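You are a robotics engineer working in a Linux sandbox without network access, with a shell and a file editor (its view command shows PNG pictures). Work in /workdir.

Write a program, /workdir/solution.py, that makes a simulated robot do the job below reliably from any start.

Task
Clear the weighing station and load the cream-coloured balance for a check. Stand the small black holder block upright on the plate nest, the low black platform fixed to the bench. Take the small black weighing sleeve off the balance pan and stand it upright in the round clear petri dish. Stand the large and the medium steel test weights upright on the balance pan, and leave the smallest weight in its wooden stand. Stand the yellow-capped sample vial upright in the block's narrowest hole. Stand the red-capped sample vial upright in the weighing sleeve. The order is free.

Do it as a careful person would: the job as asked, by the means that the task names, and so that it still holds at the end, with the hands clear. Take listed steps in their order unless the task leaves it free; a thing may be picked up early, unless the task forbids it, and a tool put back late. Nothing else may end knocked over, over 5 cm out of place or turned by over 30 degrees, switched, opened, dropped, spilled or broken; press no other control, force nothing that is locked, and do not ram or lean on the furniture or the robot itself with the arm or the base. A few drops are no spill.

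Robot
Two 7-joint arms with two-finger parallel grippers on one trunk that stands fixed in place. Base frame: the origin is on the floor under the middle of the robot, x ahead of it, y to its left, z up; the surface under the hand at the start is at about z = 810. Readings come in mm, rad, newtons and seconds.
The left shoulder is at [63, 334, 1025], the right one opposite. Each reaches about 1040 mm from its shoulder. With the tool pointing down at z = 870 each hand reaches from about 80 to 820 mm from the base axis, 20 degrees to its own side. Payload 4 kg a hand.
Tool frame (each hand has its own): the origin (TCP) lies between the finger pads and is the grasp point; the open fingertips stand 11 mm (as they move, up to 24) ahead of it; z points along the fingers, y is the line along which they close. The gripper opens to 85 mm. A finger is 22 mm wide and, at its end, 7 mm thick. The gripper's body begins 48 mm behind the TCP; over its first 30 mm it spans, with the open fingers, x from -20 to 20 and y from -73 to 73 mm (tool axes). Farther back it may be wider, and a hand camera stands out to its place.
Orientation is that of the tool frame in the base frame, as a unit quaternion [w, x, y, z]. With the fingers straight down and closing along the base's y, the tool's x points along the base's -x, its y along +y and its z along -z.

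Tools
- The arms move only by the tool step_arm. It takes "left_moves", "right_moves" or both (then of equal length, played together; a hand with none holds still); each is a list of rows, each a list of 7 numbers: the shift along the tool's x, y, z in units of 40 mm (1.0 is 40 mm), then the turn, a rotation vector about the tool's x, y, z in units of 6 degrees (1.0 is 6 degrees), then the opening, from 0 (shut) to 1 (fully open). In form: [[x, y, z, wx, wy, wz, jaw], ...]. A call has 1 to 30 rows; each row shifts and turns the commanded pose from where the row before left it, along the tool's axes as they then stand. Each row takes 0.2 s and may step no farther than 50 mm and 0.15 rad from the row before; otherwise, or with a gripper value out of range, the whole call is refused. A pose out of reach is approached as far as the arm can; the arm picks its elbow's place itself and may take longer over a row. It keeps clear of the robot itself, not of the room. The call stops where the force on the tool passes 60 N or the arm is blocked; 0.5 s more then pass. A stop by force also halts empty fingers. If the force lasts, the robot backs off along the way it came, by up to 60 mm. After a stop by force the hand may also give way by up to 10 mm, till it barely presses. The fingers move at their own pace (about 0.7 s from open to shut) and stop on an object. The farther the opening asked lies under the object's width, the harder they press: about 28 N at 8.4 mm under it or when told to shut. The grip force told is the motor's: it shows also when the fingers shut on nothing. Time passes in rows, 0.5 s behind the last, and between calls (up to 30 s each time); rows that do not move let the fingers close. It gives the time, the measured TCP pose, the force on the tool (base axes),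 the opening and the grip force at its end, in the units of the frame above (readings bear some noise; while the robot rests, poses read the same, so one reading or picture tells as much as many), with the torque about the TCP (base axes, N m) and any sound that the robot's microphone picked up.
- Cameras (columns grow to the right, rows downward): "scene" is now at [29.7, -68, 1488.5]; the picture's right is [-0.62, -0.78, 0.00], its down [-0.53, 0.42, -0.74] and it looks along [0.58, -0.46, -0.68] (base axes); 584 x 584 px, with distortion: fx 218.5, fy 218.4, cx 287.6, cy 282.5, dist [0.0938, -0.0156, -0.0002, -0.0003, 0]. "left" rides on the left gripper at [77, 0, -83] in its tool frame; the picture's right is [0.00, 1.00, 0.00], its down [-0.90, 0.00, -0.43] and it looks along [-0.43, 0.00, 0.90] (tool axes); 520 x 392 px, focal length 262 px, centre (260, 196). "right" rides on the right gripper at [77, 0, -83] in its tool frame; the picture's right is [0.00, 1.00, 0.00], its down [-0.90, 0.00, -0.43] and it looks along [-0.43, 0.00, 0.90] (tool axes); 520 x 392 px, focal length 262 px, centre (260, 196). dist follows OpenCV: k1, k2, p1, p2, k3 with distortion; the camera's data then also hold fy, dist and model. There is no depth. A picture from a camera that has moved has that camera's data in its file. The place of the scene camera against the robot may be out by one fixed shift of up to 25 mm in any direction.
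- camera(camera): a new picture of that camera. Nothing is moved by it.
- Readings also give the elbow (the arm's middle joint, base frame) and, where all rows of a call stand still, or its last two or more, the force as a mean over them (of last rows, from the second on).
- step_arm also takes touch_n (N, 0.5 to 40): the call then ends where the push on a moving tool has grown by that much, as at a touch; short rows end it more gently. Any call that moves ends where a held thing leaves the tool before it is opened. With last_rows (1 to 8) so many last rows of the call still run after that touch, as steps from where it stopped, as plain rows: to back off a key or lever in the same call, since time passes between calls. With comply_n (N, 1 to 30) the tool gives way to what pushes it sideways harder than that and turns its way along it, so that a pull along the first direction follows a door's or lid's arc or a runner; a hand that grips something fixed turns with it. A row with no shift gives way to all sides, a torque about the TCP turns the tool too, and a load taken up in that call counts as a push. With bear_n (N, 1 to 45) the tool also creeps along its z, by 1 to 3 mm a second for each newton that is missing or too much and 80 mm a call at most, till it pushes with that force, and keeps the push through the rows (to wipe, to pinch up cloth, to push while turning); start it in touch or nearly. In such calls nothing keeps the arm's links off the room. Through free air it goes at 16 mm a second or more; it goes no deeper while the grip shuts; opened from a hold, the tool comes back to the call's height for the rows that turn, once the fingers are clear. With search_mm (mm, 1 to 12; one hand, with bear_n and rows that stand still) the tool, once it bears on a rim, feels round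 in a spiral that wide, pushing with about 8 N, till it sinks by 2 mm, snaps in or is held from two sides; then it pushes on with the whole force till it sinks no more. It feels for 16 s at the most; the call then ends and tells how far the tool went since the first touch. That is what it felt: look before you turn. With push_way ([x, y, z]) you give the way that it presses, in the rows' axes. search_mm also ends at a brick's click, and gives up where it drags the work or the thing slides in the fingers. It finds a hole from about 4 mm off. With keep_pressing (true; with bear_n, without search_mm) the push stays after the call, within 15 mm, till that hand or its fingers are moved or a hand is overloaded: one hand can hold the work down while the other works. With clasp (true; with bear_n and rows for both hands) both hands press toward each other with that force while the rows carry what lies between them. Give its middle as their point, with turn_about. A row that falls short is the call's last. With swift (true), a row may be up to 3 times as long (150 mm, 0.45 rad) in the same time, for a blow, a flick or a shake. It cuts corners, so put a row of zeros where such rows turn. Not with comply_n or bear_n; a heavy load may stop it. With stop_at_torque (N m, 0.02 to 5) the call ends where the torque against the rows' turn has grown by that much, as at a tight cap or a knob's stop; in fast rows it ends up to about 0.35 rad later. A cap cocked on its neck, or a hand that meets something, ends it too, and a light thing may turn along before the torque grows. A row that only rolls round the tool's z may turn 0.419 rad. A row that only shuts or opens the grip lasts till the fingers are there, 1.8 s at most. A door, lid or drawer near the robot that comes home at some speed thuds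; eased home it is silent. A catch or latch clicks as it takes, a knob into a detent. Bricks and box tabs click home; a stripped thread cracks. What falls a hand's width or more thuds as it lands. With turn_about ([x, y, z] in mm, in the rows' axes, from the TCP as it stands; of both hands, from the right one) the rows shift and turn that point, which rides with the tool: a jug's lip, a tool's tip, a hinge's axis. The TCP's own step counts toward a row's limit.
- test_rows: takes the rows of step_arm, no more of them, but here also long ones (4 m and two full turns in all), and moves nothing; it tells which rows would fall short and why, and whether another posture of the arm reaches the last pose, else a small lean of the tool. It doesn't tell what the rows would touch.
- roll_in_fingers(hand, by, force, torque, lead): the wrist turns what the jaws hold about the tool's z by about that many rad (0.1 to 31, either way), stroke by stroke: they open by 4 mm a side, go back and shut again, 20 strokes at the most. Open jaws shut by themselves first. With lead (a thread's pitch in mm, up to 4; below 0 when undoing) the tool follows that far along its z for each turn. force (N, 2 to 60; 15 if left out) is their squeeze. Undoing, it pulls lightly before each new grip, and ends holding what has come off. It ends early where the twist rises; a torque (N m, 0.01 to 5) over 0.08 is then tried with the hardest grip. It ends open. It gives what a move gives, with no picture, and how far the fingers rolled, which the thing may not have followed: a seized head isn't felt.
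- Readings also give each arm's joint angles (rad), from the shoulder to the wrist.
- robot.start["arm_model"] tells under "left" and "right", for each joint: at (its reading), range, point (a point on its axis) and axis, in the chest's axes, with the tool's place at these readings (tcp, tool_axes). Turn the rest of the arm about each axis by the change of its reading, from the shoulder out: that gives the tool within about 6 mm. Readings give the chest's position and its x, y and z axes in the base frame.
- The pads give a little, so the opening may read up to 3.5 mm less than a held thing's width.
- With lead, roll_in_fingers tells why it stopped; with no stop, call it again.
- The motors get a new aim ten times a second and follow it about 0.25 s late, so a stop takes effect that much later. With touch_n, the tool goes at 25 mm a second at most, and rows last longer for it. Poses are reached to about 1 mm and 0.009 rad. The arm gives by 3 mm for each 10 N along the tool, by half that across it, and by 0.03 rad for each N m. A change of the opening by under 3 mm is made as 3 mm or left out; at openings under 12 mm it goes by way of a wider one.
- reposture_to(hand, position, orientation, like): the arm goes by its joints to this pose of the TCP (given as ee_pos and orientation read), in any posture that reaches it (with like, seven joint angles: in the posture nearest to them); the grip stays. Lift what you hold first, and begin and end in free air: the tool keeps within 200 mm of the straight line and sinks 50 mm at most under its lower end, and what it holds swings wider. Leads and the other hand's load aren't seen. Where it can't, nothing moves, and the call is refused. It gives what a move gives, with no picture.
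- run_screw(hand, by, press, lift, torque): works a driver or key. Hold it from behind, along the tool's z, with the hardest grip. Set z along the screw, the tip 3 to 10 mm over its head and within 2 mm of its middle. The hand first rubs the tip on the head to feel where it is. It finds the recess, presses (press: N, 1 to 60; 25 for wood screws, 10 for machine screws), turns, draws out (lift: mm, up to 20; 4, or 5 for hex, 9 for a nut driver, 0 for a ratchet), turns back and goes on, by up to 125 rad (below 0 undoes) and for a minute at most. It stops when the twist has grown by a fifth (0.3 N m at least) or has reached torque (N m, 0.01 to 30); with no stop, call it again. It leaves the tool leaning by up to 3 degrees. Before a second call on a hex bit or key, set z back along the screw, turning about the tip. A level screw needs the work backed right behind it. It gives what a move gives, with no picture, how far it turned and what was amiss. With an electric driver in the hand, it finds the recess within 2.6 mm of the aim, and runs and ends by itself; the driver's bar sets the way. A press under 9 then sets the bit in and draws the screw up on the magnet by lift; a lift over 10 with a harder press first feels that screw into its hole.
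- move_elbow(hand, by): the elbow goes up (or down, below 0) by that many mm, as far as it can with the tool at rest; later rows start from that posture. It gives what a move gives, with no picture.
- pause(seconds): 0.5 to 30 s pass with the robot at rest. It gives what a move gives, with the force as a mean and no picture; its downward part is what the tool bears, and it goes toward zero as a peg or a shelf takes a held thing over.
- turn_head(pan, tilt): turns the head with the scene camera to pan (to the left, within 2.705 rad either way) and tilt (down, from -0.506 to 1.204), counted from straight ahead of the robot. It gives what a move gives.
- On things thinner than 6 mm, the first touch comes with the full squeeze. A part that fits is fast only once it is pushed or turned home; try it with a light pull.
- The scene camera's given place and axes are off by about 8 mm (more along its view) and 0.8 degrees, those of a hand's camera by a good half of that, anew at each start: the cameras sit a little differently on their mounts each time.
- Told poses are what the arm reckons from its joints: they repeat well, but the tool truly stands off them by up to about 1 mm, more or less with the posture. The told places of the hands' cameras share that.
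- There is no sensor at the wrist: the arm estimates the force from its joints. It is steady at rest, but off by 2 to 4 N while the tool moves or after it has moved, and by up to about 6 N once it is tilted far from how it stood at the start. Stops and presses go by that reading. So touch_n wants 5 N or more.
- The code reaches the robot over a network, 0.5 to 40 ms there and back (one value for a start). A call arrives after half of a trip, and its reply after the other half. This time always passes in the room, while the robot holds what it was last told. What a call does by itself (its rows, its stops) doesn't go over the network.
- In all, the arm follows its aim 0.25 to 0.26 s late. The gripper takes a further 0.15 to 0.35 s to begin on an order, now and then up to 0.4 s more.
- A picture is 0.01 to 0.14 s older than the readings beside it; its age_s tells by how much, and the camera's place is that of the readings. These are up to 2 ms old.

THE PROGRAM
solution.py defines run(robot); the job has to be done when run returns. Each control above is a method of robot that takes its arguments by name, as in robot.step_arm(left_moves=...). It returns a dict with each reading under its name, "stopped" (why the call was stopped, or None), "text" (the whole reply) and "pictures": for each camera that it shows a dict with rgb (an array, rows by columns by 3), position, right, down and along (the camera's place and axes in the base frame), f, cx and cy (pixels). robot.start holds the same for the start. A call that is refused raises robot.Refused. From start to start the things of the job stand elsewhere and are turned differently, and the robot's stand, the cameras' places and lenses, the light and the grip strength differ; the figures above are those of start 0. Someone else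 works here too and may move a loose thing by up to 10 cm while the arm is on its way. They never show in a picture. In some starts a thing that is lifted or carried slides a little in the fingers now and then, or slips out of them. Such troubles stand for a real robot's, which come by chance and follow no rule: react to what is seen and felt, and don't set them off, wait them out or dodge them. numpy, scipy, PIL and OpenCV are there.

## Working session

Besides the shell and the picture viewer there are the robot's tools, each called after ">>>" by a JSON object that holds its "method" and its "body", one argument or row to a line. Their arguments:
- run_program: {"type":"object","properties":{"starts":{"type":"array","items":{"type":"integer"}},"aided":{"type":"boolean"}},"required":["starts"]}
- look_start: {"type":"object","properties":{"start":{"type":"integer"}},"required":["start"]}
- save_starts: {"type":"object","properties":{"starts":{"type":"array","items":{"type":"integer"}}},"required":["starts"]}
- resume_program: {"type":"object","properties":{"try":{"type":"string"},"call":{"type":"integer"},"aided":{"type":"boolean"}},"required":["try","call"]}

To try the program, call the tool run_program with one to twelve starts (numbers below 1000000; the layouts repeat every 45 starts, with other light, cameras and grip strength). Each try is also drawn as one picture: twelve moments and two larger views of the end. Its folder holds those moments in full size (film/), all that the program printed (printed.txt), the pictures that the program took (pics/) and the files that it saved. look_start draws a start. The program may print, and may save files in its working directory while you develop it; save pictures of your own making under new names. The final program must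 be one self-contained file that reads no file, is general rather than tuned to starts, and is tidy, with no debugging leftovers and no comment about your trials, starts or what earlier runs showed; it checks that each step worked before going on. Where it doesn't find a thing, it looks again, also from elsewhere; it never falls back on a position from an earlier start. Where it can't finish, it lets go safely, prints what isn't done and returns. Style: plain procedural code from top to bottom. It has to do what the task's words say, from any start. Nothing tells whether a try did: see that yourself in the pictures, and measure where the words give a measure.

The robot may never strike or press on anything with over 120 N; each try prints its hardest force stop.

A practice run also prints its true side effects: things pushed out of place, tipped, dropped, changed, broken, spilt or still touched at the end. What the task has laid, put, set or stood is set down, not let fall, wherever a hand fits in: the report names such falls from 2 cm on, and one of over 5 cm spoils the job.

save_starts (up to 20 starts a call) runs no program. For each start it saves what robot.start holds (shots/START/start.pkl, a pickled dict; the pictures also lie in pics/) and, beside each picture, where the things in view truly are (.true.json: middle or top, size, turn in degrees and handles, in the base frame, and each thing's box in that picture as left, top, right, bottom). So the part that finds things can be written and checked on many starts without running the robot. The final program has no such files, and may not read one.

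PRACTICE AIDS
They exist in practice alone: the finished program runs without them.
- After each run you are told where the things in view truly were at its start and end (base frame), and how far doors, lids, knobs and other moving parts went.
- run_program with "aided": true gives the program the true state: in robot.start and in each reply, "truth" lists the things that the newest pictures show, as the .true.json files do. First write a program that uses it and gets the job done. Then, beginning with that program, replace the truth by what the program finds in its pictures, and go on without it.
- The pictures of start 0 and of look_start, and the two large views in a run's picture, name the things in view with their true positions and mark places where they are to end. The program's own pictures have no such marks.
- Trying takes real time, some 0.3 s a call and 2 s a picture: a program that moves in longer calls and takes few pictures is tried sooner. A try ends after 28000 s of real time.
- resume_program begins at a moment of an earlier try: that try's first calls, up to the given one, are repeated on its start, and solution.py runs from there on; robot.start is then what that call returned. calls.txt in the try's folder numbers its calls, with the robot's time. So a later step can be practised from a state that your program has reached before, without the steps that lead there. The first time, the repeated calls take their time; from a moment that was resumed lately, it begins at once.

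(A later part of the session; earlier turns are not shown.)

>>> {"method": "run_program", "body": {
  "starts": [45028,45035,45037,45038,45040,45043,45044,45003,45007,45019],
  "aided": true
}}

```text
start 45028: the program ran to its end; ended at 1886 s after 1100 calls; force stops 0; side effects: weight on the floor; weight was dropped, not set down; picture: runs/043_start45028/film.png
truly, at the start (base frame, mm): vial holder block middle [818.0, 57.0, 836.0], turned 103.0 degrees; plate nest top [822.0, -190.0, 839.0], turned 45.0 degrees; weighing sleeve top [694.0, 318.0, 871.0], turned -160.0 degrees; petri dish top [995.0, 157.0, 814.0], turned -166.0 degrees; hundred gram test weight middle [357.0, 90.0, 829.0], turned -117.0 degrees; weighing pan top [704.0, 346.0, 868.0], turned 45.0 degrees; fifty gram test weight middle [508.0, -49.0, 825.0], turned 180.0 degrees; sample vial middle [919.0, 50.0, 833.0], turned -33.0 degrees; holder block narrow hole top [808.0, 42.0, 835.0], turned 103.0 degrees; sample vial middle [586.0, -125.0, 833.0], turned -2.0 degrees; vial cap middle [457.0, 184.0, 946.0], turned -150.0 degrees; vial cap middle [443.0, 170.0, 946.0], turned 15.0 degrees; vial cap middle [471.0, 198.0, 946.0], turned -8.0 degrees; vial cap middle [486.0, 213.0, 946.0], turned -13.0 degrees; vial cap middle [458.0, 156.0, 946.0], turned 34.0 degrees; vial cap middle [500.0, 227.0, 946.0], turned -44.0 degrees
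truly, at the end (base frame, mm): vial holder block middle [820.0, -190.0, 865.0], turned -27.0 degrees; plate nest top [822.0, -190.0, 839.0], turned 45.0 degrees; weighing sleeve top [996.0, 157.0, 817.0], turned 79.0 degrees; petri dish top [995.0, 157.0, 814.0], turned -166.0 degrees; weighing pan top [704.0, 346.0, 868.0], turned 45.0 degrees; fifty gram test weight middle [724.0, 353.0, 883.0], turned -109.0 degrees; sample vial middle [815.0, -172.0, 887.0], turned -3.0 degrees; holder block narrow hole top [815.0, -172.0, 864.0], turned -27.0 degrees; sample vial middle [995.0, 157.0, 840.0], turned 162.0 degrees; barrier belt middle [181.0, 819.0, 929.0], its own corners [[-121.0, 1111.0, 905.0], [482.0, 527.0, 905.0], [482.0, 527.0, 955.0], [-121.0, 1111.0, 955.0]], 8% lying open; barrier belt middle [402.0, 1087.0, 929.0], its own corners [[120.0, 1358.0, 905.0], [683.0, 816.0, 905.0], [683.0, 816.0, 955.0], [120.0, 1358.0, 955.0]], 8% lying open
truly, parts that move: emergency stop slides from 0 (shut) to 6 (open) mm: 0 at the start, 0 to 0 on the way, 0 at the end; shaker run key slides from 0 (shut) to 2 (open) mm: -0 at the start, -0 to -0 on the way, -0 at the end; clamp valve turns from 0 (shut) to 90 (open) degrees: 0 at the start, 0 to 0 on the way, 0 at the end; air pump switch turns from 0 (shut) to 90 (open) degrees: 0 at the start, 0 to 0 on the way, 0 at the end; shaker heat dial turns from -60 (shut) to 60 (open) degrees: -60 at the start, -60 to -60 on the way, -60 at the end; front clamp jaw slides from -1 (shut) to 3 (open) mm: -1.1 at the start, -1.1 to -1.1 on the way, -1.1 at the end; mains switch turns from 0 (shut) to 90 (open) degrees: 90 at the start, 90 to 90 on the way, 90 at the end; shaker speed dial turns from -60 (shut) to 60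 (open) degrees: -60 at the start, -60 to -60 on the way, -60 at the end
Not done: large weight is not in its place.
sim 1886 s, cpu 321 s, 236 pictures, tries 0431112

start 45035: the program ran to its end; ended at 1008 s after 564 calls; force stops 0; side effects: none; picture: runs/043_start45035/film.png
truly, at the start (base frame, mm): vial holder block middle [877.0, 144.0, 836.0], turned 15.0 degrees; plate nest top [751.0, -261.0, 839.0], turned 45.0 degrees; weighing sleeve top [641.0, 279.0, 871.0], turned -104.0 degrees; petri dish top [843.0, -13.0, 814.0], turned -142.0 degrees; hundred gram test weight middle [356.0, -48.0, 829.0], turned -28.0 degrees; weighing pan top [633.0, 275.0, 868.0], turned 45.0 degrees; fifty gram test weight middle [300.0, -16.0, 825.0], turned -133.0 degrees; sample vial middle [987.0, -140.0, 833.0], turned 88.0 degrees; holder block narrow hole top [861.0, 154.0, 835.0], turned 15.0 degrees; sample vial middle [689.0, 49.0, 833.0], turned 96.0 degrees; vial cap middle [443.0, 170.0, 946.0], turned -69.0 degrees; vial cap middle [429.0, 156.0, 946.0], turned -44.0 degrees; vial cap middle [415.0, 142.0, 946.0], turned -13.0 degrees; vial cap middle [458.0, 156.0, 946.0], turned -91.0 degrees; vial cap middle [401.0, 128.0, 946.0], turned -8.0 degrees; vial cap middle [472.0, 142.0, 946.0], turned -120.0 degrees
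truly, at the end (base frame, mm): vial holder block middle [776.0, -242.0, 865.0], turned 71.0 degrees; plate nest top [751.0, -261.0, 839.0], turned 45.0 degrees; weighing sleeve top [842.0, -13.0, 817.0], turned -120.0 degrees; petri dish top [843.0, -13.0, 814.0], turned -142.0 degrees; hundred gram test weight middle [651.0, 281.0, 887.0], turned -31.0 degrees; weighing pan top [633.0, 275.0, 867.0], turned 45.0 degrees; fifty gram test weight middle [611.0, 270.0, 882.0], turned 158.0 degrees; sample vial middle [759.0, -250.0, 887.0], turned 143.0 degrees; holder block narrow hole top [759.0, -250.0, 864.0], turned 71.0 degrees; sample vial middle [841.0, -14.0, 840.0], turned 57.0 degrees; barrier belt middle [110.0, 748.0, 929.0], its own corners [[-191.0, 1040.0, 905.0], [412.0, 457.0, 905.0], [412.0, 457.0, 955.0], [-191.0, 1040.0, 955.0]], 8% lying open; barrier belt middle [331.0, 1016.0, 929.0], its own corners [[49.0, 1288.0, 905.0], [612.0, 745.0, 905.0], [612.0, 745.0, 955.0], [49.0, 1288.0, 955.0]], 8% lying open; mains switch middle [407.0, -720.0, 862.0], turned to 90.0 degrees (shut 0.0, open 90.0); shaker speed dial middle [450.0, -675.0, 862.0], turned to -60.0 degrees (shut -60.0, open 60.0)
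truly, parts that move: emergency stop slides from 0 (shut) to 6 (open) mm: 0 at the start, 0 to 0 on the way, 0 at the end; front clamp jaw slides from -1 (shut) to 3 (open) mm: -1.1 at the start, -1.1 to -1.1 on the way, -1.1 at the end; rear clamp jaw slides from -1 (shut) to 3 (open) mm: -1.1 at the start, -1.1 to -1.1 on the way, -1.1 at the end; shaker run key slides from 0 (shut) to 2 (open) mm: -0 at the start, -0 to -0 on the way, -0 at the end; shaker speed dial turns from -60 (shut) to 60 (open) degrees: -60 at the start, -60 to -60 on the way, -60 at the end; shaker heat dial turns from -60 (shut) to 60 (open) degrees: -60 at the start, -60 to -60 on the way, -60 at the end; mains switch turns from 0 (shut) to 90 (open) degrees: 90 at the start, 90 to 90 on the way, 90 at the end; clamp valve turns from 0 (shut) to 90 (open) degrees: 0 at the start, 0 to 0 on the way, 0 at the end
Everything is in its place.
sim 1008 s, cpu 132 s, 93 pictures, tries 0111162

start 45037: the program ran to its end; ended at 3165 s after 1839 calls; force stops 0; side effects: weight tipped; weight on the floor; weight was dropped, not set down; vial block was dropped, not set down; picture: runs/043_start45037/film.png
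truly, at the start (base frame, mm): vial holder block middle [428.0, -317.0, 836.0], turned 45.0 degrees; plate nest top [396.0, -716.0, 839.0], turned 0.0 degrees; weighing sleeve top [722.0, -272.0, 871.0], turned 88.0 degrees; petri dish top [760.0, -562.0, 814.0], turned -159.0 degrees; hundred gram test weight middle [416.0, -413.0, 829.0], turned -117.0 degrees; weighing pan top [692.0, -253.0, 868.0], turned 0.0 degrees; fifty gram test weight middle [263.0, -501.0, 825.0], turned -150.0 degrees; sample vial middle [534.0, -954.0, 833.0], turned 111.0 degrees; holder block narrow hole top [410.0, -316.0, 835.0], turned 45.0 degrees; sample vial middle [318.0, -149.0, 833.0], turned 154.0 degrees; vial cap middle [384.0, -193.0, 946.0], turned -30.0 degrees; vial cap middle [404.0, -193.0, 946.0], turned 165.0 degrees; vial cap middle [424.0, -193.0, 946.0], turned -53.0 degrees; vial cap middle [444.0, -193.0, 946.0], turned -58.0 degrees; vial cap middle [384.0, -213.0, 946.0], turned -11.0 degrees; glass vial middle [384.0, -193.0, 926.0], turned -30.0 degrees
truly, at the end (base frame, mm): vial holder block middle [397.0, -715.0, 865.0], turned 43.0 degrees; plate nest top [396.0, -716.0, 839.0], turned 0.0 degrees; weighing sleeve top [757.0, -564.0, 817.0], turned 120.0 degrees; petri dish top [760.0, -562.0, 814.0], turned -159.0 degrees; hundred gram test weight middle [711.0, -242.0, 887.0], turned 161.0 degrees; weighing pan top [692.0, -253.0, 867.0], turned 0.0 degrees; sample vial middle [379.0, -714.0, 887.0], turned 156.0 degrees; holder block narrow hole top [379.0, -714.0, 864.0], turned 43.0 degrees; sample vial middle [757.0, -563.0, 840.0], turned -148.0 degrees; emergency stop middle [85.0, -719.0, 899.0], slid to 0.0 (shut 0.0, open 6.0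); clamp valve middle [82.0, -795.0, 862.0], turned to 0.0 degrees (shut 0.0, open 90.0); glass vial middle [387.0, -599.0, 962.0], turned 30.0 degrees; air pump switch middle [22.0, -795.0, 862.0], turned to 0.0 degrees (shut 0.0, open 90.0); sample vial middle [190.0, -915.0, 836.0], turned -12.0 degrees; sample vial middle [230.0, -915.0, 836.0], turned 19.0 degrees; front clamp jaw middle [387.0, -620.0, 925.0], slid to -1.1 (shut -1.0, open 3.0)
truly, parts that move: rear clamp jaw slides from -1 (shut) to 3 (open) mm: -1.1 at the start, -1.1 to -1.1 on the way, -1.1 at the end; front clamp jaw slides from -1 (shut) to 3 (open) mm: -1.1 at the start, -1.1 to -1.1 on the way, -1.1 at the end; emergency stop slides from 0 (shut) to 6 (open) mm: 0 at the start, 0 to 0 on the way, 0 at the end; clamp valve turns from 0 (shut) to 90 (open) degrees: 0 at the start, 0 to 0 on the way, 0 at the end; air pump switch turns from 0 (shut) to 90 (open) degrees: 0 at the start, 0 to 0 on the way, 0 at the end; balance power key slides from 0 (shut) to 2 (open) mm: -0 at the start, -0 to -0 on the way, -0 at the end; balance calibrate key slides from 0 (shut) to 2 (open) mm: -0 at the start, -0 to -0 on the way, -0 at the end; balance tare key slides from 0 (shut) to 2 (open) mm: -0 at the start, -0 to -0 on the way, -0 at the end
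Everything is in its place.
sim 3165 s, cpu 565 s, 408 pictures, tries 0231721

start 45038: the program ran to its end; ended at 1042 s after 623 calls; force stops 0; side effects: none; picture: runs/043_start45038/film.png
truly, at the start (base frame, mm): vial holder block middle [611.0, 763.0, 836.0], turned -135.0 degrees; plate nest top [765.0, 397.0, 839.0], turned 90.0 degrees; weighing sleeve top [323.0, 714.0, 871.0], turned -35.0 degrees; petri dish top [865.0, 513.0, 814.0], turned 118.0 degrees; hundred gram test weight middle [307.0, 251.0, 829.0], turned 142.0 degrees; weighing pan top [303.0, 692.0, 868.0], turned 90.0 degrees; fifty gram test weight middle [550.0, 293.0, 825.0], turned -168.0 degrees; sample vial middle [861.0, 612.0, 833.0], turned -103.0 degrees; holder block narrow hole top [629.0, 763.0, 835.0], turned -135.0 degrees; sample vial middle [381.0, 426.0, 833.0], turned 0.0 degrees; vial cap middle [303.0, 484.0, 946.0], turned -161.0 degrees; vial cap middle [303.0, 464.0, 946.0], turned -76.0 degrees; vial cap middle [283.0, 484.0, 946.0], turned -75.0 degrees; vial cap middle [303.0, 444.0, 946.0], turned -72.0 degrees; vial cap middle [263.0, 484.0, 946.0], turned -46.0 degrees; glass vial middle [303.0, 484.0, 926.0], turned -161.0 degrees
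truly, at the end (base frame, mm): vial holder block middle [764.0, 400.0, 865.0], turned -144.0 degrees; plate nest top [765.0, 397.0, 839.0], turned 90.0 degrees; weighing sleeve top [864.0, 516.0, 817.0], turned -77.0 degrees; petri dish top [865.0, 513.0, 814.0], turned 118.0 degrees; hundred gram test weight middle [312.0, 677.0, 887.0], turned 177.0 degrees; weighing pan top [303.0, 692.0, 867.0], turned 90.0 degrees; fifty gram test weight middle [311.0, 715.0, 882.0], turned -74.0 degrees; holder block narrow hole top [782.0, 396.0, 864.0], turned -144.0 degrees; sample vial middle [863.0, 516.0, 840.0], turned 30.0 degrees; balance cable middle [391.0, 870.0, 954.0]; vial cap middle [243.0, 484.0, 946.0], turned -24.0 degrees; vial cap middle [263.0, 484.0, 946.0], turned -46.0 degrees; vial cap middle [283.0, 484.0, 946.0], turned -75.0 degrees; vial cap middle [303.0, 484.0, 946.0], turned -161.0 degrees; vial cap middle [243.0, 464.0, 946.0], turned 1.0 degrees; vial cap middle [303.0, 464.0, 946.0], turned -76.0 degrees
truly, parts that move: balance calibrate key slides from 0 (shut) to 2 (open) mm: -0 at the start, -0 to -0 on the way, -0 at the end; balance power key slides from 0 (shut) to 2 (open) mm: -0 at the start, -0 to -0 on the way, -0 at the end; balance tare key slides from 0 (shut) to 2 (open) mm: -0 at the start, -0 to -0 on the way, -0 at the end; front clamp jaw slides from -1 (shut) to 3 (open) mm: -1.1 at the start, -1.1 to -1.1 on the way, -1.1 at the end; rear clamp jaw slides from -1 (shut) to 3 (open) mm: -1.1 at the start, -1.1 to -1.1 on the way, -1.1 at the end; emergency stop slides from 0 (shut) to 6 (open) mm: 0 at the start, 0 to 0 on the way, 0 at the end; shaker heat dial turns from -60 (shut) to 60 (open) degrees: -60 at the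 start, -60 to -60 on the way, -60 at the end; air pump switch turns from 0 (shut) to 90 (open) degrees: 0 at the start, 0 to 0 on the way, 0 at the end
Everything is in its place.
sim 1042 s, cpu 141 s, 101 pictures, tries 0141432

start 45040: the program ran to its end; ended at 876 s after 506 calls; force stops 0; side effects: none; picture: runs/043_start45040/film.png
truly, at the start (base frame, mm): vial holder block middle [742.0, 91.0, 836.0], turned -163.0 degrees; plate nest top [786.0, -226.0, 839.0], turned 45.0 degrees; weighing sleeve top [658.0, 319.0, 871.0], turned 111.0 degrees; petri dish top [921.0, 112.0, 814.0], turned -83.0 degrees; hundred gram test weight middle [489.0, -137.0, 829.0], turned 79.0 degrees; weighing pan top [668.0, 310.0, 868.0], turned 45.0 degrees; fifty gram test weight middle [363.0, 58.0, 825.0], turned -163.0 degrees; sample vial middle [698.0, -253.0, 833.0], turned -141.0 degrees; holder block narrow hole top [758.0, 82.0, 835.0], turned -163.0 degrees; sample vial middle [579.0, -149.0, 833.0], turned -92.0 degrees; vial cap middle [436.0, 163.0, 946.0], turned -8.0 degrees; vial cap middle [451.0, 177.0, 946.0], turned -13.0 degrees; vial cap middle [422.0, 149.0, 946.0], turned -150.0 degrees; vial cap middle [465.0, 192.0, 946.0], turned -44.0 degrees; vial cap middle [408.0, 135.0, 946.0], turned 15.0 degrees; vial cap middle [478.0, 206.0, 946.0], turned -69.0 degrees
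truly, at the end (base frame, mm): vial holder block middle [788.0, -224.0, 865.0], turned -133.0 degrees; plate nest top [786.0, -226.0, 839.0], turned 45.0 degrees; weighing sleeve top [921.0, 112.0, 817.0], turned 39.0 degrees; petri dish top [921.0, 112.0, 814.0], turned -83.0 degrees; hundred gram test weight middle [689.0, 317.0, 887.0], turned 156.0 degrees; weighing pan top [668.0, 310.0, 867.0], turned 45.0 degrees; fifty gram test weight middle [649.0, 305.0, 882.0], turned -167.0 degrees; sample vial middle [807.0, -224.0, 887.0], turned -100.0 degrees; holder block narrow hole top [806.0, -224.0, 864.0], turned -133.0 degrees; sample vial middle [921.0, 112.0, 840.0], turned -93.0 degrees; barrier belt middle [145.0, 784.0, 929.0], its own corners [[-156.0, 1076.0, 905.0], [447.0, 492.0, 905.0], [447.0, 492.0, 955.0], [-156.0, 1076.0, 955.0]], 8% lying open; barrier belt middle [366.0, 1052.0, 929.0], its own corners [[84.0, 1323.0, 905.0], [648.0, 781.0, 905.0], [648.0, 781.0, 955.0], [84.0, 1323.0, 955.0]], 8% lying open; mains switch middle [442.0, -684.0, 862.0], turned to 90.0 degrees (shut 0.0, open 90.0)
truly, parts that move: rear clamp jaw slides from -1 (shut) to 3 (open) mm: -1.1 at the start, -1.1 to -1.1 on the way, -1.1 at the end; emergency stop slides from 0 (shut) to 6 (open) mm: 0 at the start, 0 to 0 on the way, 0 at the end; clamp valve turns from 0 (shut) to 90 (open) degrees: 0 at the start, 0 to 0 on the way, 0 at the end; shaker run key slides from 0 (shut) to 2 (open) mm: -0 at the start, -0 to -0 on the way, -0 at the end; air pump switch turns from 0 (shut) to 90 (open) degrees: 0 at the start, 0 to 0 on the way, 0 at the end; front clamp jaw slides from -1 (shut) to 3 (open) mm: -1.1 at the start, -1.1 to -1.1 on the way, -1.1 at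 the end; mains switch turns from 0 (shut) to 90 (open) degrees: 90 at the start, 90 to 90 on the way, 90 at the end; shaker speed dial turns from -60 (shut) to 60 (open) degrees: -60 at the start, -60 to -60 on the way, -60 at the end
Everything is in its place.
sim 876 s, cpu 121 s, 80 pictures, tries 0213141

start 45043: the program ran to its end; ended at 9527 s after 5632 calls; force stops 0; side effects: weight tipped; picture: runs/043_start45043/film.png
truly, at the start (base frame, mm): vial holder block middle [777.0, -467.0, 836.0], turned -99.0 degrees; plate nest top [396.0, -716.0, 839.0], turned 0.0 degrees; weighing sleeve top [672.0, -274.0, 871.0], turned 94.0 degrees; petri dish top [621.0, -646.0, 814.0], turned -162.0 degrees; weighing pan top [692.0, -253.0, 868.0], turned 0.0 degrees; fifty gram test weight middle [283.0, -337.0, 825.0], turned -81.0 degrees; sample vial middle [628.0, -826.0, 833.0], turned -24.0 degrees; holder block narrow hole top [792.0, -457.0, 835.0], turned -99.0 degrees; sample vial middle [456.0, -144.0, 833.0], turned 67.0 degrees; glass vial middle [387.0, -599.0, 962.0], turned 30.0 degrees; rear clamp jaw middle [387.0, -577.0, 925.0], slid to -1.1 (shut -1.0, open 3.0); front clamp jaw middle [387.0, -620.0, 925.0], slid to -1.1 (shut -1.0, open 3.0); vial cap middle [404.0, -253.0, 946.0], turned 52.0 degrees; vial cap middle [424.0, -253.0, 946.0], turned 152.0 degrees; vial cap middle [444.0, -253.0, 946.0], turned -162.0 degrees; air hose middle [442.0, -486.0, 838.0]
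truly, at the end (base frame, mm): vial holder block middle [396.0, -714.0, 865.0], turned -139.0 degrees; plate nest top [396.0, -716.0, 839.0], turned 0.0 degrees; weighing sleeve top [622.0, -647.0, 817.0], turned 60.0 degrees; petri dish top [621.0, -646.0, 814.0], turned -162.0 degrees; hundred gram test weight middle [712.0, -243.0, 887.0], turned 66.0 degrees; weighing pan top [692.0, -253.0, 867.0], turned 0.0 degrees; sample vial middle [414.0, -716.0, 887.0], turned 6.0 degrees; holder block narrow hole top [414.0, -716.0, 864.0], turned -139.0 degrees; sample vial middle [621.0, -647.0, 840.0], turned 85.0 degrees; emergency stop middle [85.0, -719.0, 899.0], slid to 0.0 (shut 0.0, open 6.0); clamp valve middle [82.0, -795.0, 862.0], turned to 0.0 degrees (shut 0.0, open 90.0); glass vial middle [387.0, -599.0, 962.0], turned 30.0 degrees; air pump switch middle [22.0, -795.0, 862.0], turned to 0.0 degrees (shut 0.0, open 90.0); sample vial middle [190.0, -915.0, 836.0], turned -12.0 degrees; sample vial middle [230.0, -915.0, 836.0], turned 19.0 degrees; front clamp jaw middle [387.0, -620.0, 925.0], slid to -1.1 (shut -1.0, open 3.0)
truly, parts that move: rear clamp jaw slides from -1 (shut) to 3 (open) mm: -1.1 at the start, -1.1 to -1.1 on the way, -1.1 at the end; front clamp jaw slides from -1 (shut) to 3 (open) mm: -1.1 at the start, -1.1 to -1.1 on the way, -1.1 at the end; emergency stop slides from 0 (shut) to 6 (open) mm: 0 at the start, 0 to 0 on the way, 0 at the end; clamp valve turns from 0 (shut) to 90 (open) degrees: 0 at the start, 0 to 0 on the way, 0 at the end; air pump switch turns from 0 (shut) to 90 (open) degrees: 0 at the start, 0 to 0 on the way, 0 at the end; balance power key slides from 0 (shut) to 2 (open) mm: -0 at the start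, -0 to -0 on the way, -0 at the end; balance calibrate key slides from 0 (shut) to 2 (open) mm: -0 at the start, -0 to -0 on the way, -0 at the end; balance tare key slides from 0 (shut) to 2 (open) mm: -0 at the start, -0 to -0 on the way, -0 at the end
Everything is in its place.
sim 9527 s, cpu 1834 s, 1397 pictures, tries 0241181

start 45044: the program ran to its end; ended at 812 s after 475 calls; force stops 0; side effects: none; picture: runs/043_start45044/film.png
truly, at the start (base frame, mm): vial holder block middle [534.0, 105.0, 836.0], turned 38.0 degrees; plate nest top [786.0, -226.0, 839.0], turned 45.0 degrees; weighing sleeve top [671.0, 296.0, 871.0], turned -176.0 degrees; petri dish top [964.0, 160.0, 814.0], turned -139.0 degrees; hundred gram test weight middle [657.0, -202.0, 829.0], turned -160.0 degrees; weighing pan top [668.0, 310.0, 868.0], turned 45.0 degrees; fifty gram test weight middle [592.0, -124.0, 825.0], turned 94.0 degrees; sample vial middle [820.0, -324.0, 833.0], turned 117.0 degrees; holder block narrow hole top [516.0, 108.0, 835.0], turned 38.0 degrees; sample vial middle [455.0, -84.0, 833.0], turned -52.0 degrees; vial cap middle [436.0, 163.0, 946.0], turned -8.0 degrees; vial cap middle [451.0, 177.0, 946.0], turned -13.0 degrees; vial cap middle [422.0, 149.0, 946.0], turned -150.0 degrees; vial cap middle [465.0, 192.0, 946.0], turned -44.0 degrees; vial cap middle [408.0, 135.0, 946.0], turned 15.0 degrees; vial cap middle [478.0, 206.0, 946.0], turned -69.0 degrees
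truly, at the end (base frame, mm): vial holder block middle [788.0, -224.0, 865.0], turned -89.0 degrees; plate nest top [786.0, -226.0, 839.0], turned 45.0 degrees; weighing sleeve top [966.0, 159.0, 817.0], turned 97.0 degrees; petri dish top [964.0, 160.0, 814.0], turned -139.0 degrees; hundred gram test weight middle [650.0, 309.0, 887.0], turned -99.0 degrees; weighing pan top [668.0, 310.0, 867.0], turned 45.0 degrees; fifty gram test weight middle [691.0, 319.0, 882.0], turned 104.0 degrees; sample vial middle [801.0, -211.0, 887.0], turned -98.0 degrees; holder block narrow hole top [801.0, -211.0, 864.0], turned -89.0 degrees; barrier belt middle [145.0, 784.0, 929.0], its own corners [[-156.0, 1076.0, 905.0], [447.0, 492.0, 905.0], [447.0, 492.0, 955.0], [-156.0, 1076.0, 955.0]], 8% lying open; barrier belt middle [366.0, 1052.0, 929.0], its own corners [[84.0, 1323.0, 905.0], [648.0, 781.0, 905.0], [648.0, 781.0, 955.0], [84.0, 1323.0, 955.0]], 8% lying open; mains switch middle [442.0, -684.0, 862.0], turned to 90.0 degrees (shut 0.0, open 90.0)
truly, parts that move: rear clamp jaw slides from -1 (shut) to 3 (open) mm: -1.1 at the start, -1.1 to -1.1 on the way, -1.1 at the end; emergency stop slides from 0 (shut) to 6 (open) mm: 0 at the start, 0 to 0 on the way, 0 at the end; clamp valve turns from 0 (shut) to 90 (open) degrees: 0 at the start, 0 to 0 on the way, 0 at the end; shaker run key slides from 0 (shut) to 2 (open) mm: -0 at the start, -0 to -0 on the way, -0 at the end; air pump switch turns from 0 (shut) to 90 (open) degrees: 0 at the start, 0 to 0 on the way, 0 at the end; mains switch turns from 0 (shut) to 90 (open) degrees: 90 at the start, 90 to 90 on the way, 90 at the end; shaker speed dial turns from -60 (shut) to 60 (open) degrees: -60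 at the start, -60 to -60 on the way, -60 at the end; shaker heat dial turns from -60 (shut) to 60 (open) degrees: -60 at the start, -60 to -60 on the way, -60 at the end
Everything is in its place.
sim 812 s, cpu 122 s, 80 pictures, tries 0213113

start 45003: the program ran to its end; ended at 1134 s after 636 calls; force stops 0; side effects: none; picture: runs/043_start45003/film.png
truly, at the start (base frame, mm): vial holder block middle [917.0, 244.0, 836.0], turned 97.0 degrees; plate nest top [786.0, -226.0, 839.0], turned 45.0 degrees; weighing sleeve top [668.0, 310.0, 871.0], turned 45.0 degrees; petri dish top [986.0, 100.0, 814.0], turned 3.0 degrees; hundred gram test weight middle [602.0, -107.0, 829.0], turned -62.0 degrees; weighing pan top [668.0, 310.0, 868.0], turned 45.0 degrees; fifty gram test weight middle [361.0, 3.0, 825.0], turned -155.0 degrees; sample vial middle [952.0, -117.0, 833.0], turned -86.0 degrees; holder block narrow hole top [905.0, 230.0, 835.0], turned 97.0 degrees; sample vial middle [677.0, 140.0, 833.0], turned -104.0 degrees; vial cap middle [478.0, 206.0, 946.0], turned -69.0 degrees; vial cap middle [465.0, 192.0, 946.0], turned -44.0 degrees; vial cap middle [493.0, 191.0, 946.0], turned -91.0 degrees; vial cap middle [451.0, 177.0, 946.0], turned -13.0 degrees; glass vial middle [478.0, 206.0, 926.0], turned -69.0 degrees; vial cap middle [507.0, 178.0, 946.0], turned -120.0 degrees
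truly, at the end (base frame, mm): vial holder block middle [787.0, -221.0, 865.0], turned 48.0 degrees; plate nest top [786.0, -226.0, 839.0], turned 45.0 degrees; weighing sleeve top [986.0, 99.0, 817.0], turned -48.0 degrees; petri dish top [987.0, 100.0, 814.0], turned 3.0 degrees; hundred gram test weight middle [691.0, 321.0, 887.0], turned 113.0 degrees; weighing pan top [668.0, 310.0, 867.0], turned 45.0 degrees; fifty gram test weight middle [651.0, 310.0, 882.0], turned -100.0 degrees; sample vial middle [769.0, -221.0, 887.0], turned -51.0 degrees; holder block narrow hole top [769.0, -221.0, 864.0], turned 48.0 degrees; sample vial middle [985.0, 99.0, 840.0], turned 166.0 degrees; barrier belt middle [145.0, 784.0, 929.0], its own corners [[-156.0, 1075.0, 905.0], [447.0, 492.0, 905.0], [447.0, 492.0, 955.0], [-156.0, 1075.0, 955.0]], 8% lying open; barrier belt middle [366.0, 1052.0, 929.0], its own corners [[84.0, 1323.0, 905.0], [648.0, 781.0, 905.0], [648.0, 781.0, 955.0], [84.0, 1323.0, 955.0]], 8% lying open; mains switch middle [442.0, -684.0, 862.0], turned to 90.0 degrees (shut 0.0, open 90.0)
truly, parts that move: balance tare key slides from 0 (shut) to 2 (open) mm: -0 at the start, -0 to -0 on the way, -0 at the end; balance calibrate key slides from 0 (shut) to 2 (open) mm: -0 at the start, -0 to -0 on the way, -0 at the end; balance power key slides from 0 (shut) to 2 (open) mm: -0 at the start, -0 to -0 on the way, -0 at the end; rear clamp jaw slides from -1 (shut) to 3 (open) mm: -1.1 at the start, -1.1 to -1.1 on the way, -1.1 at the end; front clamp jaw slides from -1 (shut) to 3 (open) mm: -1.1 at the start, -1.1 to -1.1 on the way, -1.1 at the end; emergency stop slides from 0 (shut) to 6 (open) mm: 0 at the start, 0 to 0 on the way,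 0 at the end; shaker run key slides from 0 (shut) to 2 (open) mm: -0 at the start, -0 to -0 on the way, -0 at the end; shaker heat dial turns from -60 (shut) to 60 (open) degrees: -60 at the start, -60 to -60 on the way, -60 at the end
Everything is in its place.
sim 1134 s, cpu 153 s, 98 pictures, tries 0241341

start 45007: the program ran to its end; ended at 853 s after 488 calls; force stops 0; side effects: none; picture: runs/043_start45007/film.png
truly, at the start (base frame, mm): vial holder block middle [920.0, 200.0, 836.0], turned 80.0 degrees; plate nest top [857.0, -226.0, 839.0], turned 45.0 degrees; weighing sleeve top [736.0, 331.0, 871.0], turned 157.0 degrees; petri dish top [917.0, 23.0, 814.0], turned 147.0 degrees; hundred gram test weight middle [570.0, 73.0, 829.0], turned -95.0 degrees; weighing pan top [739.0, 310.0, 868.0], turned 45.0 degrees; fifty gram test weight middle [601.0, -142.0, 825.0], turned -167.0 degrees; sample vial middle [841.0, -54.0, 833.0], turned 49.0 degrees; holder block narrow hole top [905.0, 190.0, 835.0], turned 80.0 degrees; sample vial middle [443.0, -8.0, 833.0], turned -83.0 degrees; vial cap middle [479.0, 135.0, 946.0], turned 15.0 degrees; vial cap middle [493.0, 149.0, 946.0], turned -150.0 degrees; vial cap middle [507.0, 163.0, 946.0], turned -8.0 degrees; vial cap middle [521.0, 177.0, 946.0], turned -13.0 degrees; vial cap middle [493.0, 121.0, 946.0], turned 34.0 degrees; vial cap middle [535.0, 192.0, 946.0], turned -44.0 degrees
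truly, at the end (base frame, mm): vial holder block middle [858.0, -226.0, 865.0], turned 49.0 degrees; plate nest top [857.0, -226.0, 839.0], turned 45.0 degrees; weighing sleeve top [919.0, 23.0, 817.0], turned 83.0 degrees; petri dish top [917.0, 23.0, 814.0], turned 147.0 degrees; hundred gram test weight middle [760.0, 317.0, 887.0], turned -139.0 degrees; weighing pan top [739.0, 310.0, 867.0], turned 45.0 degrees; fifty gram test weight middle [721.0, 305.0, 882.0], turned -47.0 degrees; sample vial middle [839.0, -226.0, 887.0], turned 67.0 degrees; holder block narrow hole top [839.0, -226.0, 864.0], turned 49.0 degrees; sample vial middle [919.0, 23.0, 840.0], turned 31.0 degrees; barrier belt middle [216.0, 784.0, 929.0], its own corners [[-85.0, 1076.0, 905.0], [518.0, 492.0, 905.0], [518.0, 492.0, 955.0], [-85.0, 1076.0, 955.0]], 8% lying open; barrier belt middle [437.0, 1052.0, 929.0], its own corners [[155.0, 1323.0, 905.0], [719.0, 781.0, 905.0], [719.0, 781.0, 955.0], [155.0, 1323.0, 955.0]], 8% lying open
truly, parts that move: emergency stop slides from 0 (shut) to 6 (open) mm: 0 at the start, 0 to 0 on the way, 0 at the end; shaker run key slides from 0 (shut) to 2 (open) mm: -0 at the start, -0 to -0 on the way, -0 at the end; clamp valve turns from 0 (shut) to 90 (open) degrees: 0 at the start, 0 to 0 on the way, 0 at the end; air pump switch turns from 0 (shut) to 90 (open) degrees: 0 at the start, 0 to 0 on the way, 0 at the end; shaker heat dial turns from -60 (shut) to 60 (open) degrees: -60 at the start, -60 to -60 on the way, -60 at the end; front clamp jaw slides from -1 (shut) to 3 (open) mm: -1.1 at the start, -1.1 to -1.1 on the way, -1.1 at the end; rear clamp jaw slides from -1 (shut) to 3 (open) mm: -1.1 at the start, -1.1 to -1.1 on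 the way, -1.1 at the end; shaker speed dial turns from -60 (shut) to 60 (open) degrees: -60 at the start, -60 to -60 on the way, -60 at the end
Everything is in its place.
sim 853 s, cpu 117 s, 76 pictures, tries 0231122

start 45019: the program ran to its end; ended at 871 s after 517 calls; force stops 0; side effects: none; picture: runs/043_start45019/film.png
truly, at the start (base frame, mm): vial holder block middle [764.0, -425.0, 836.0], turned 107.0 degrees; plate nest top [396.0, -716.0, 839.0], turned 0.0 degrees; weighing sleeve top [661.0, -245.0, 871.0], turned -174.0 degrees; petri dish top [766.0, -727.0, 814.0], turned -47.0 degrees; hundred gram test weight middle [237.0, -591.0, 829.0], turned 99.0 degrees; weighing pan top [692.0, -253.0, 868.0], turned 0.0 degrees; fifty gram test weight middle [382.0, -289.0, 825.0], turned -138.0 degrees; sample vial middle [391.0, -881.0, 833.0], turned -121.0 degrees; holder block narrow hole top [755.0, -441.0, 835.0], turned 107.0 degrees; sample vial middle [305.0, -268.0, 833.0], turned 0.0 degrees; vial cap middle [484.0, -193.0, 946.0], turned -114.0 degrees; vial cap middle [464.0, -193.0, 946.0], turned -89.0 degrees; vial cap middle [484.0, -213.0, 946.0], turned -136.0 degrees; vial cap middle [444.0, -193.0, 946.0], turned -58.0 degrees; glass vial middle [484.0, -193.0, 926.0], turned -114.0 degrees; glass vial middle [464.0, -193.0, 926.0], turned -89.0 degrees
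truly, at the end (base frame, mm): vial holder block middle [400.0, -715.0, 865.0], turned 131.0 degrees; plate nest top [396.0, -716.0, 839.0], turned 0.0 degrees; weighing sleeve top [768.0, -729.0, 817.0], turned 116.0 degrees; petri dish top [766.0, -727.0, 814.0], turned -47.0 degrees; hundred gram test weight middle [717.0, -243.0, 887.0], turned -179.0 degrees; weighing pan top [692.0, -253.0, 867.0], turned 0.0 degrees; fifty gram test weight middle [679.0, -262.0, 882.0], turned -21.0 degrees; sample vial middle [398.0, -733.0, 887.0], turned -122.0 degrees; holder block narrow hole top [398.0, -733.0, 864.0], turned 131.0 degrees; sample vial middle [768.0, -729.0, 840.0], turned -124.0 degrees; emergency stop middle [85.0, -719.0, 899.0], slid to 0.0 (shut 0.0, open 6.0); clamp valve middle [82.0, -795.0, 862.0], turned to 0.0 degrees (shut 0.0, open 90.0); glass vial middle [387.0, -599.0, 962.0], turned 30.0 degrees; air pump switch middle [22.0, -795.0, 862.0], turned to 0.0 degrees (shut 0.0, open 90.0); sample vial middle [190.0, -915.0, 836.0], turned -12.0 degrees; sample vial middle [230.0, -915.0, 836.0], turned 19.0 degrees
truly, parts that move: rear clamp jaw slides from -1 (shut) to 3 (open) mm: -1.1 at the start, -1.1 to -1.1 on the way, -1.1 at the end; front clamp jaw slides from -1 (shut) to 3 (open) mm: -1.1 at the start, -1.1 to -1.1 on the way, -1.1 at the end; clamp valve turns from 0 (shut) to 90 (open) degrees: 0 at the start, 0 to 0 on the way, 0 at the end; air pump switch turns from 0 (shut) to 90 (open) degrees: 0 at the start, 0 to 0 on the way, 0 at the end; emergency stop slides from 0 (shut) to 6 (open) mm: 0 at the start, 0 to 0 on the way, 0 at the end; balance calibrate key slides from 0 (shut) to 2 (open) mm: -0 at the start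, -0 to -0 on the way, -0 at the end; balance tare key slides from 0 (shut) to 2 (open) mm: -0 at the start, -0 to -0 on the way, -0 at the end; balance power key slides from 0 (shut) to 2 (open) mm: -0 at the start, -0 to -0 on the way, -0 at the end
Everything is in its place.
sim 871 s, cpu 131 s, 83 pictures, tries 0311141
```

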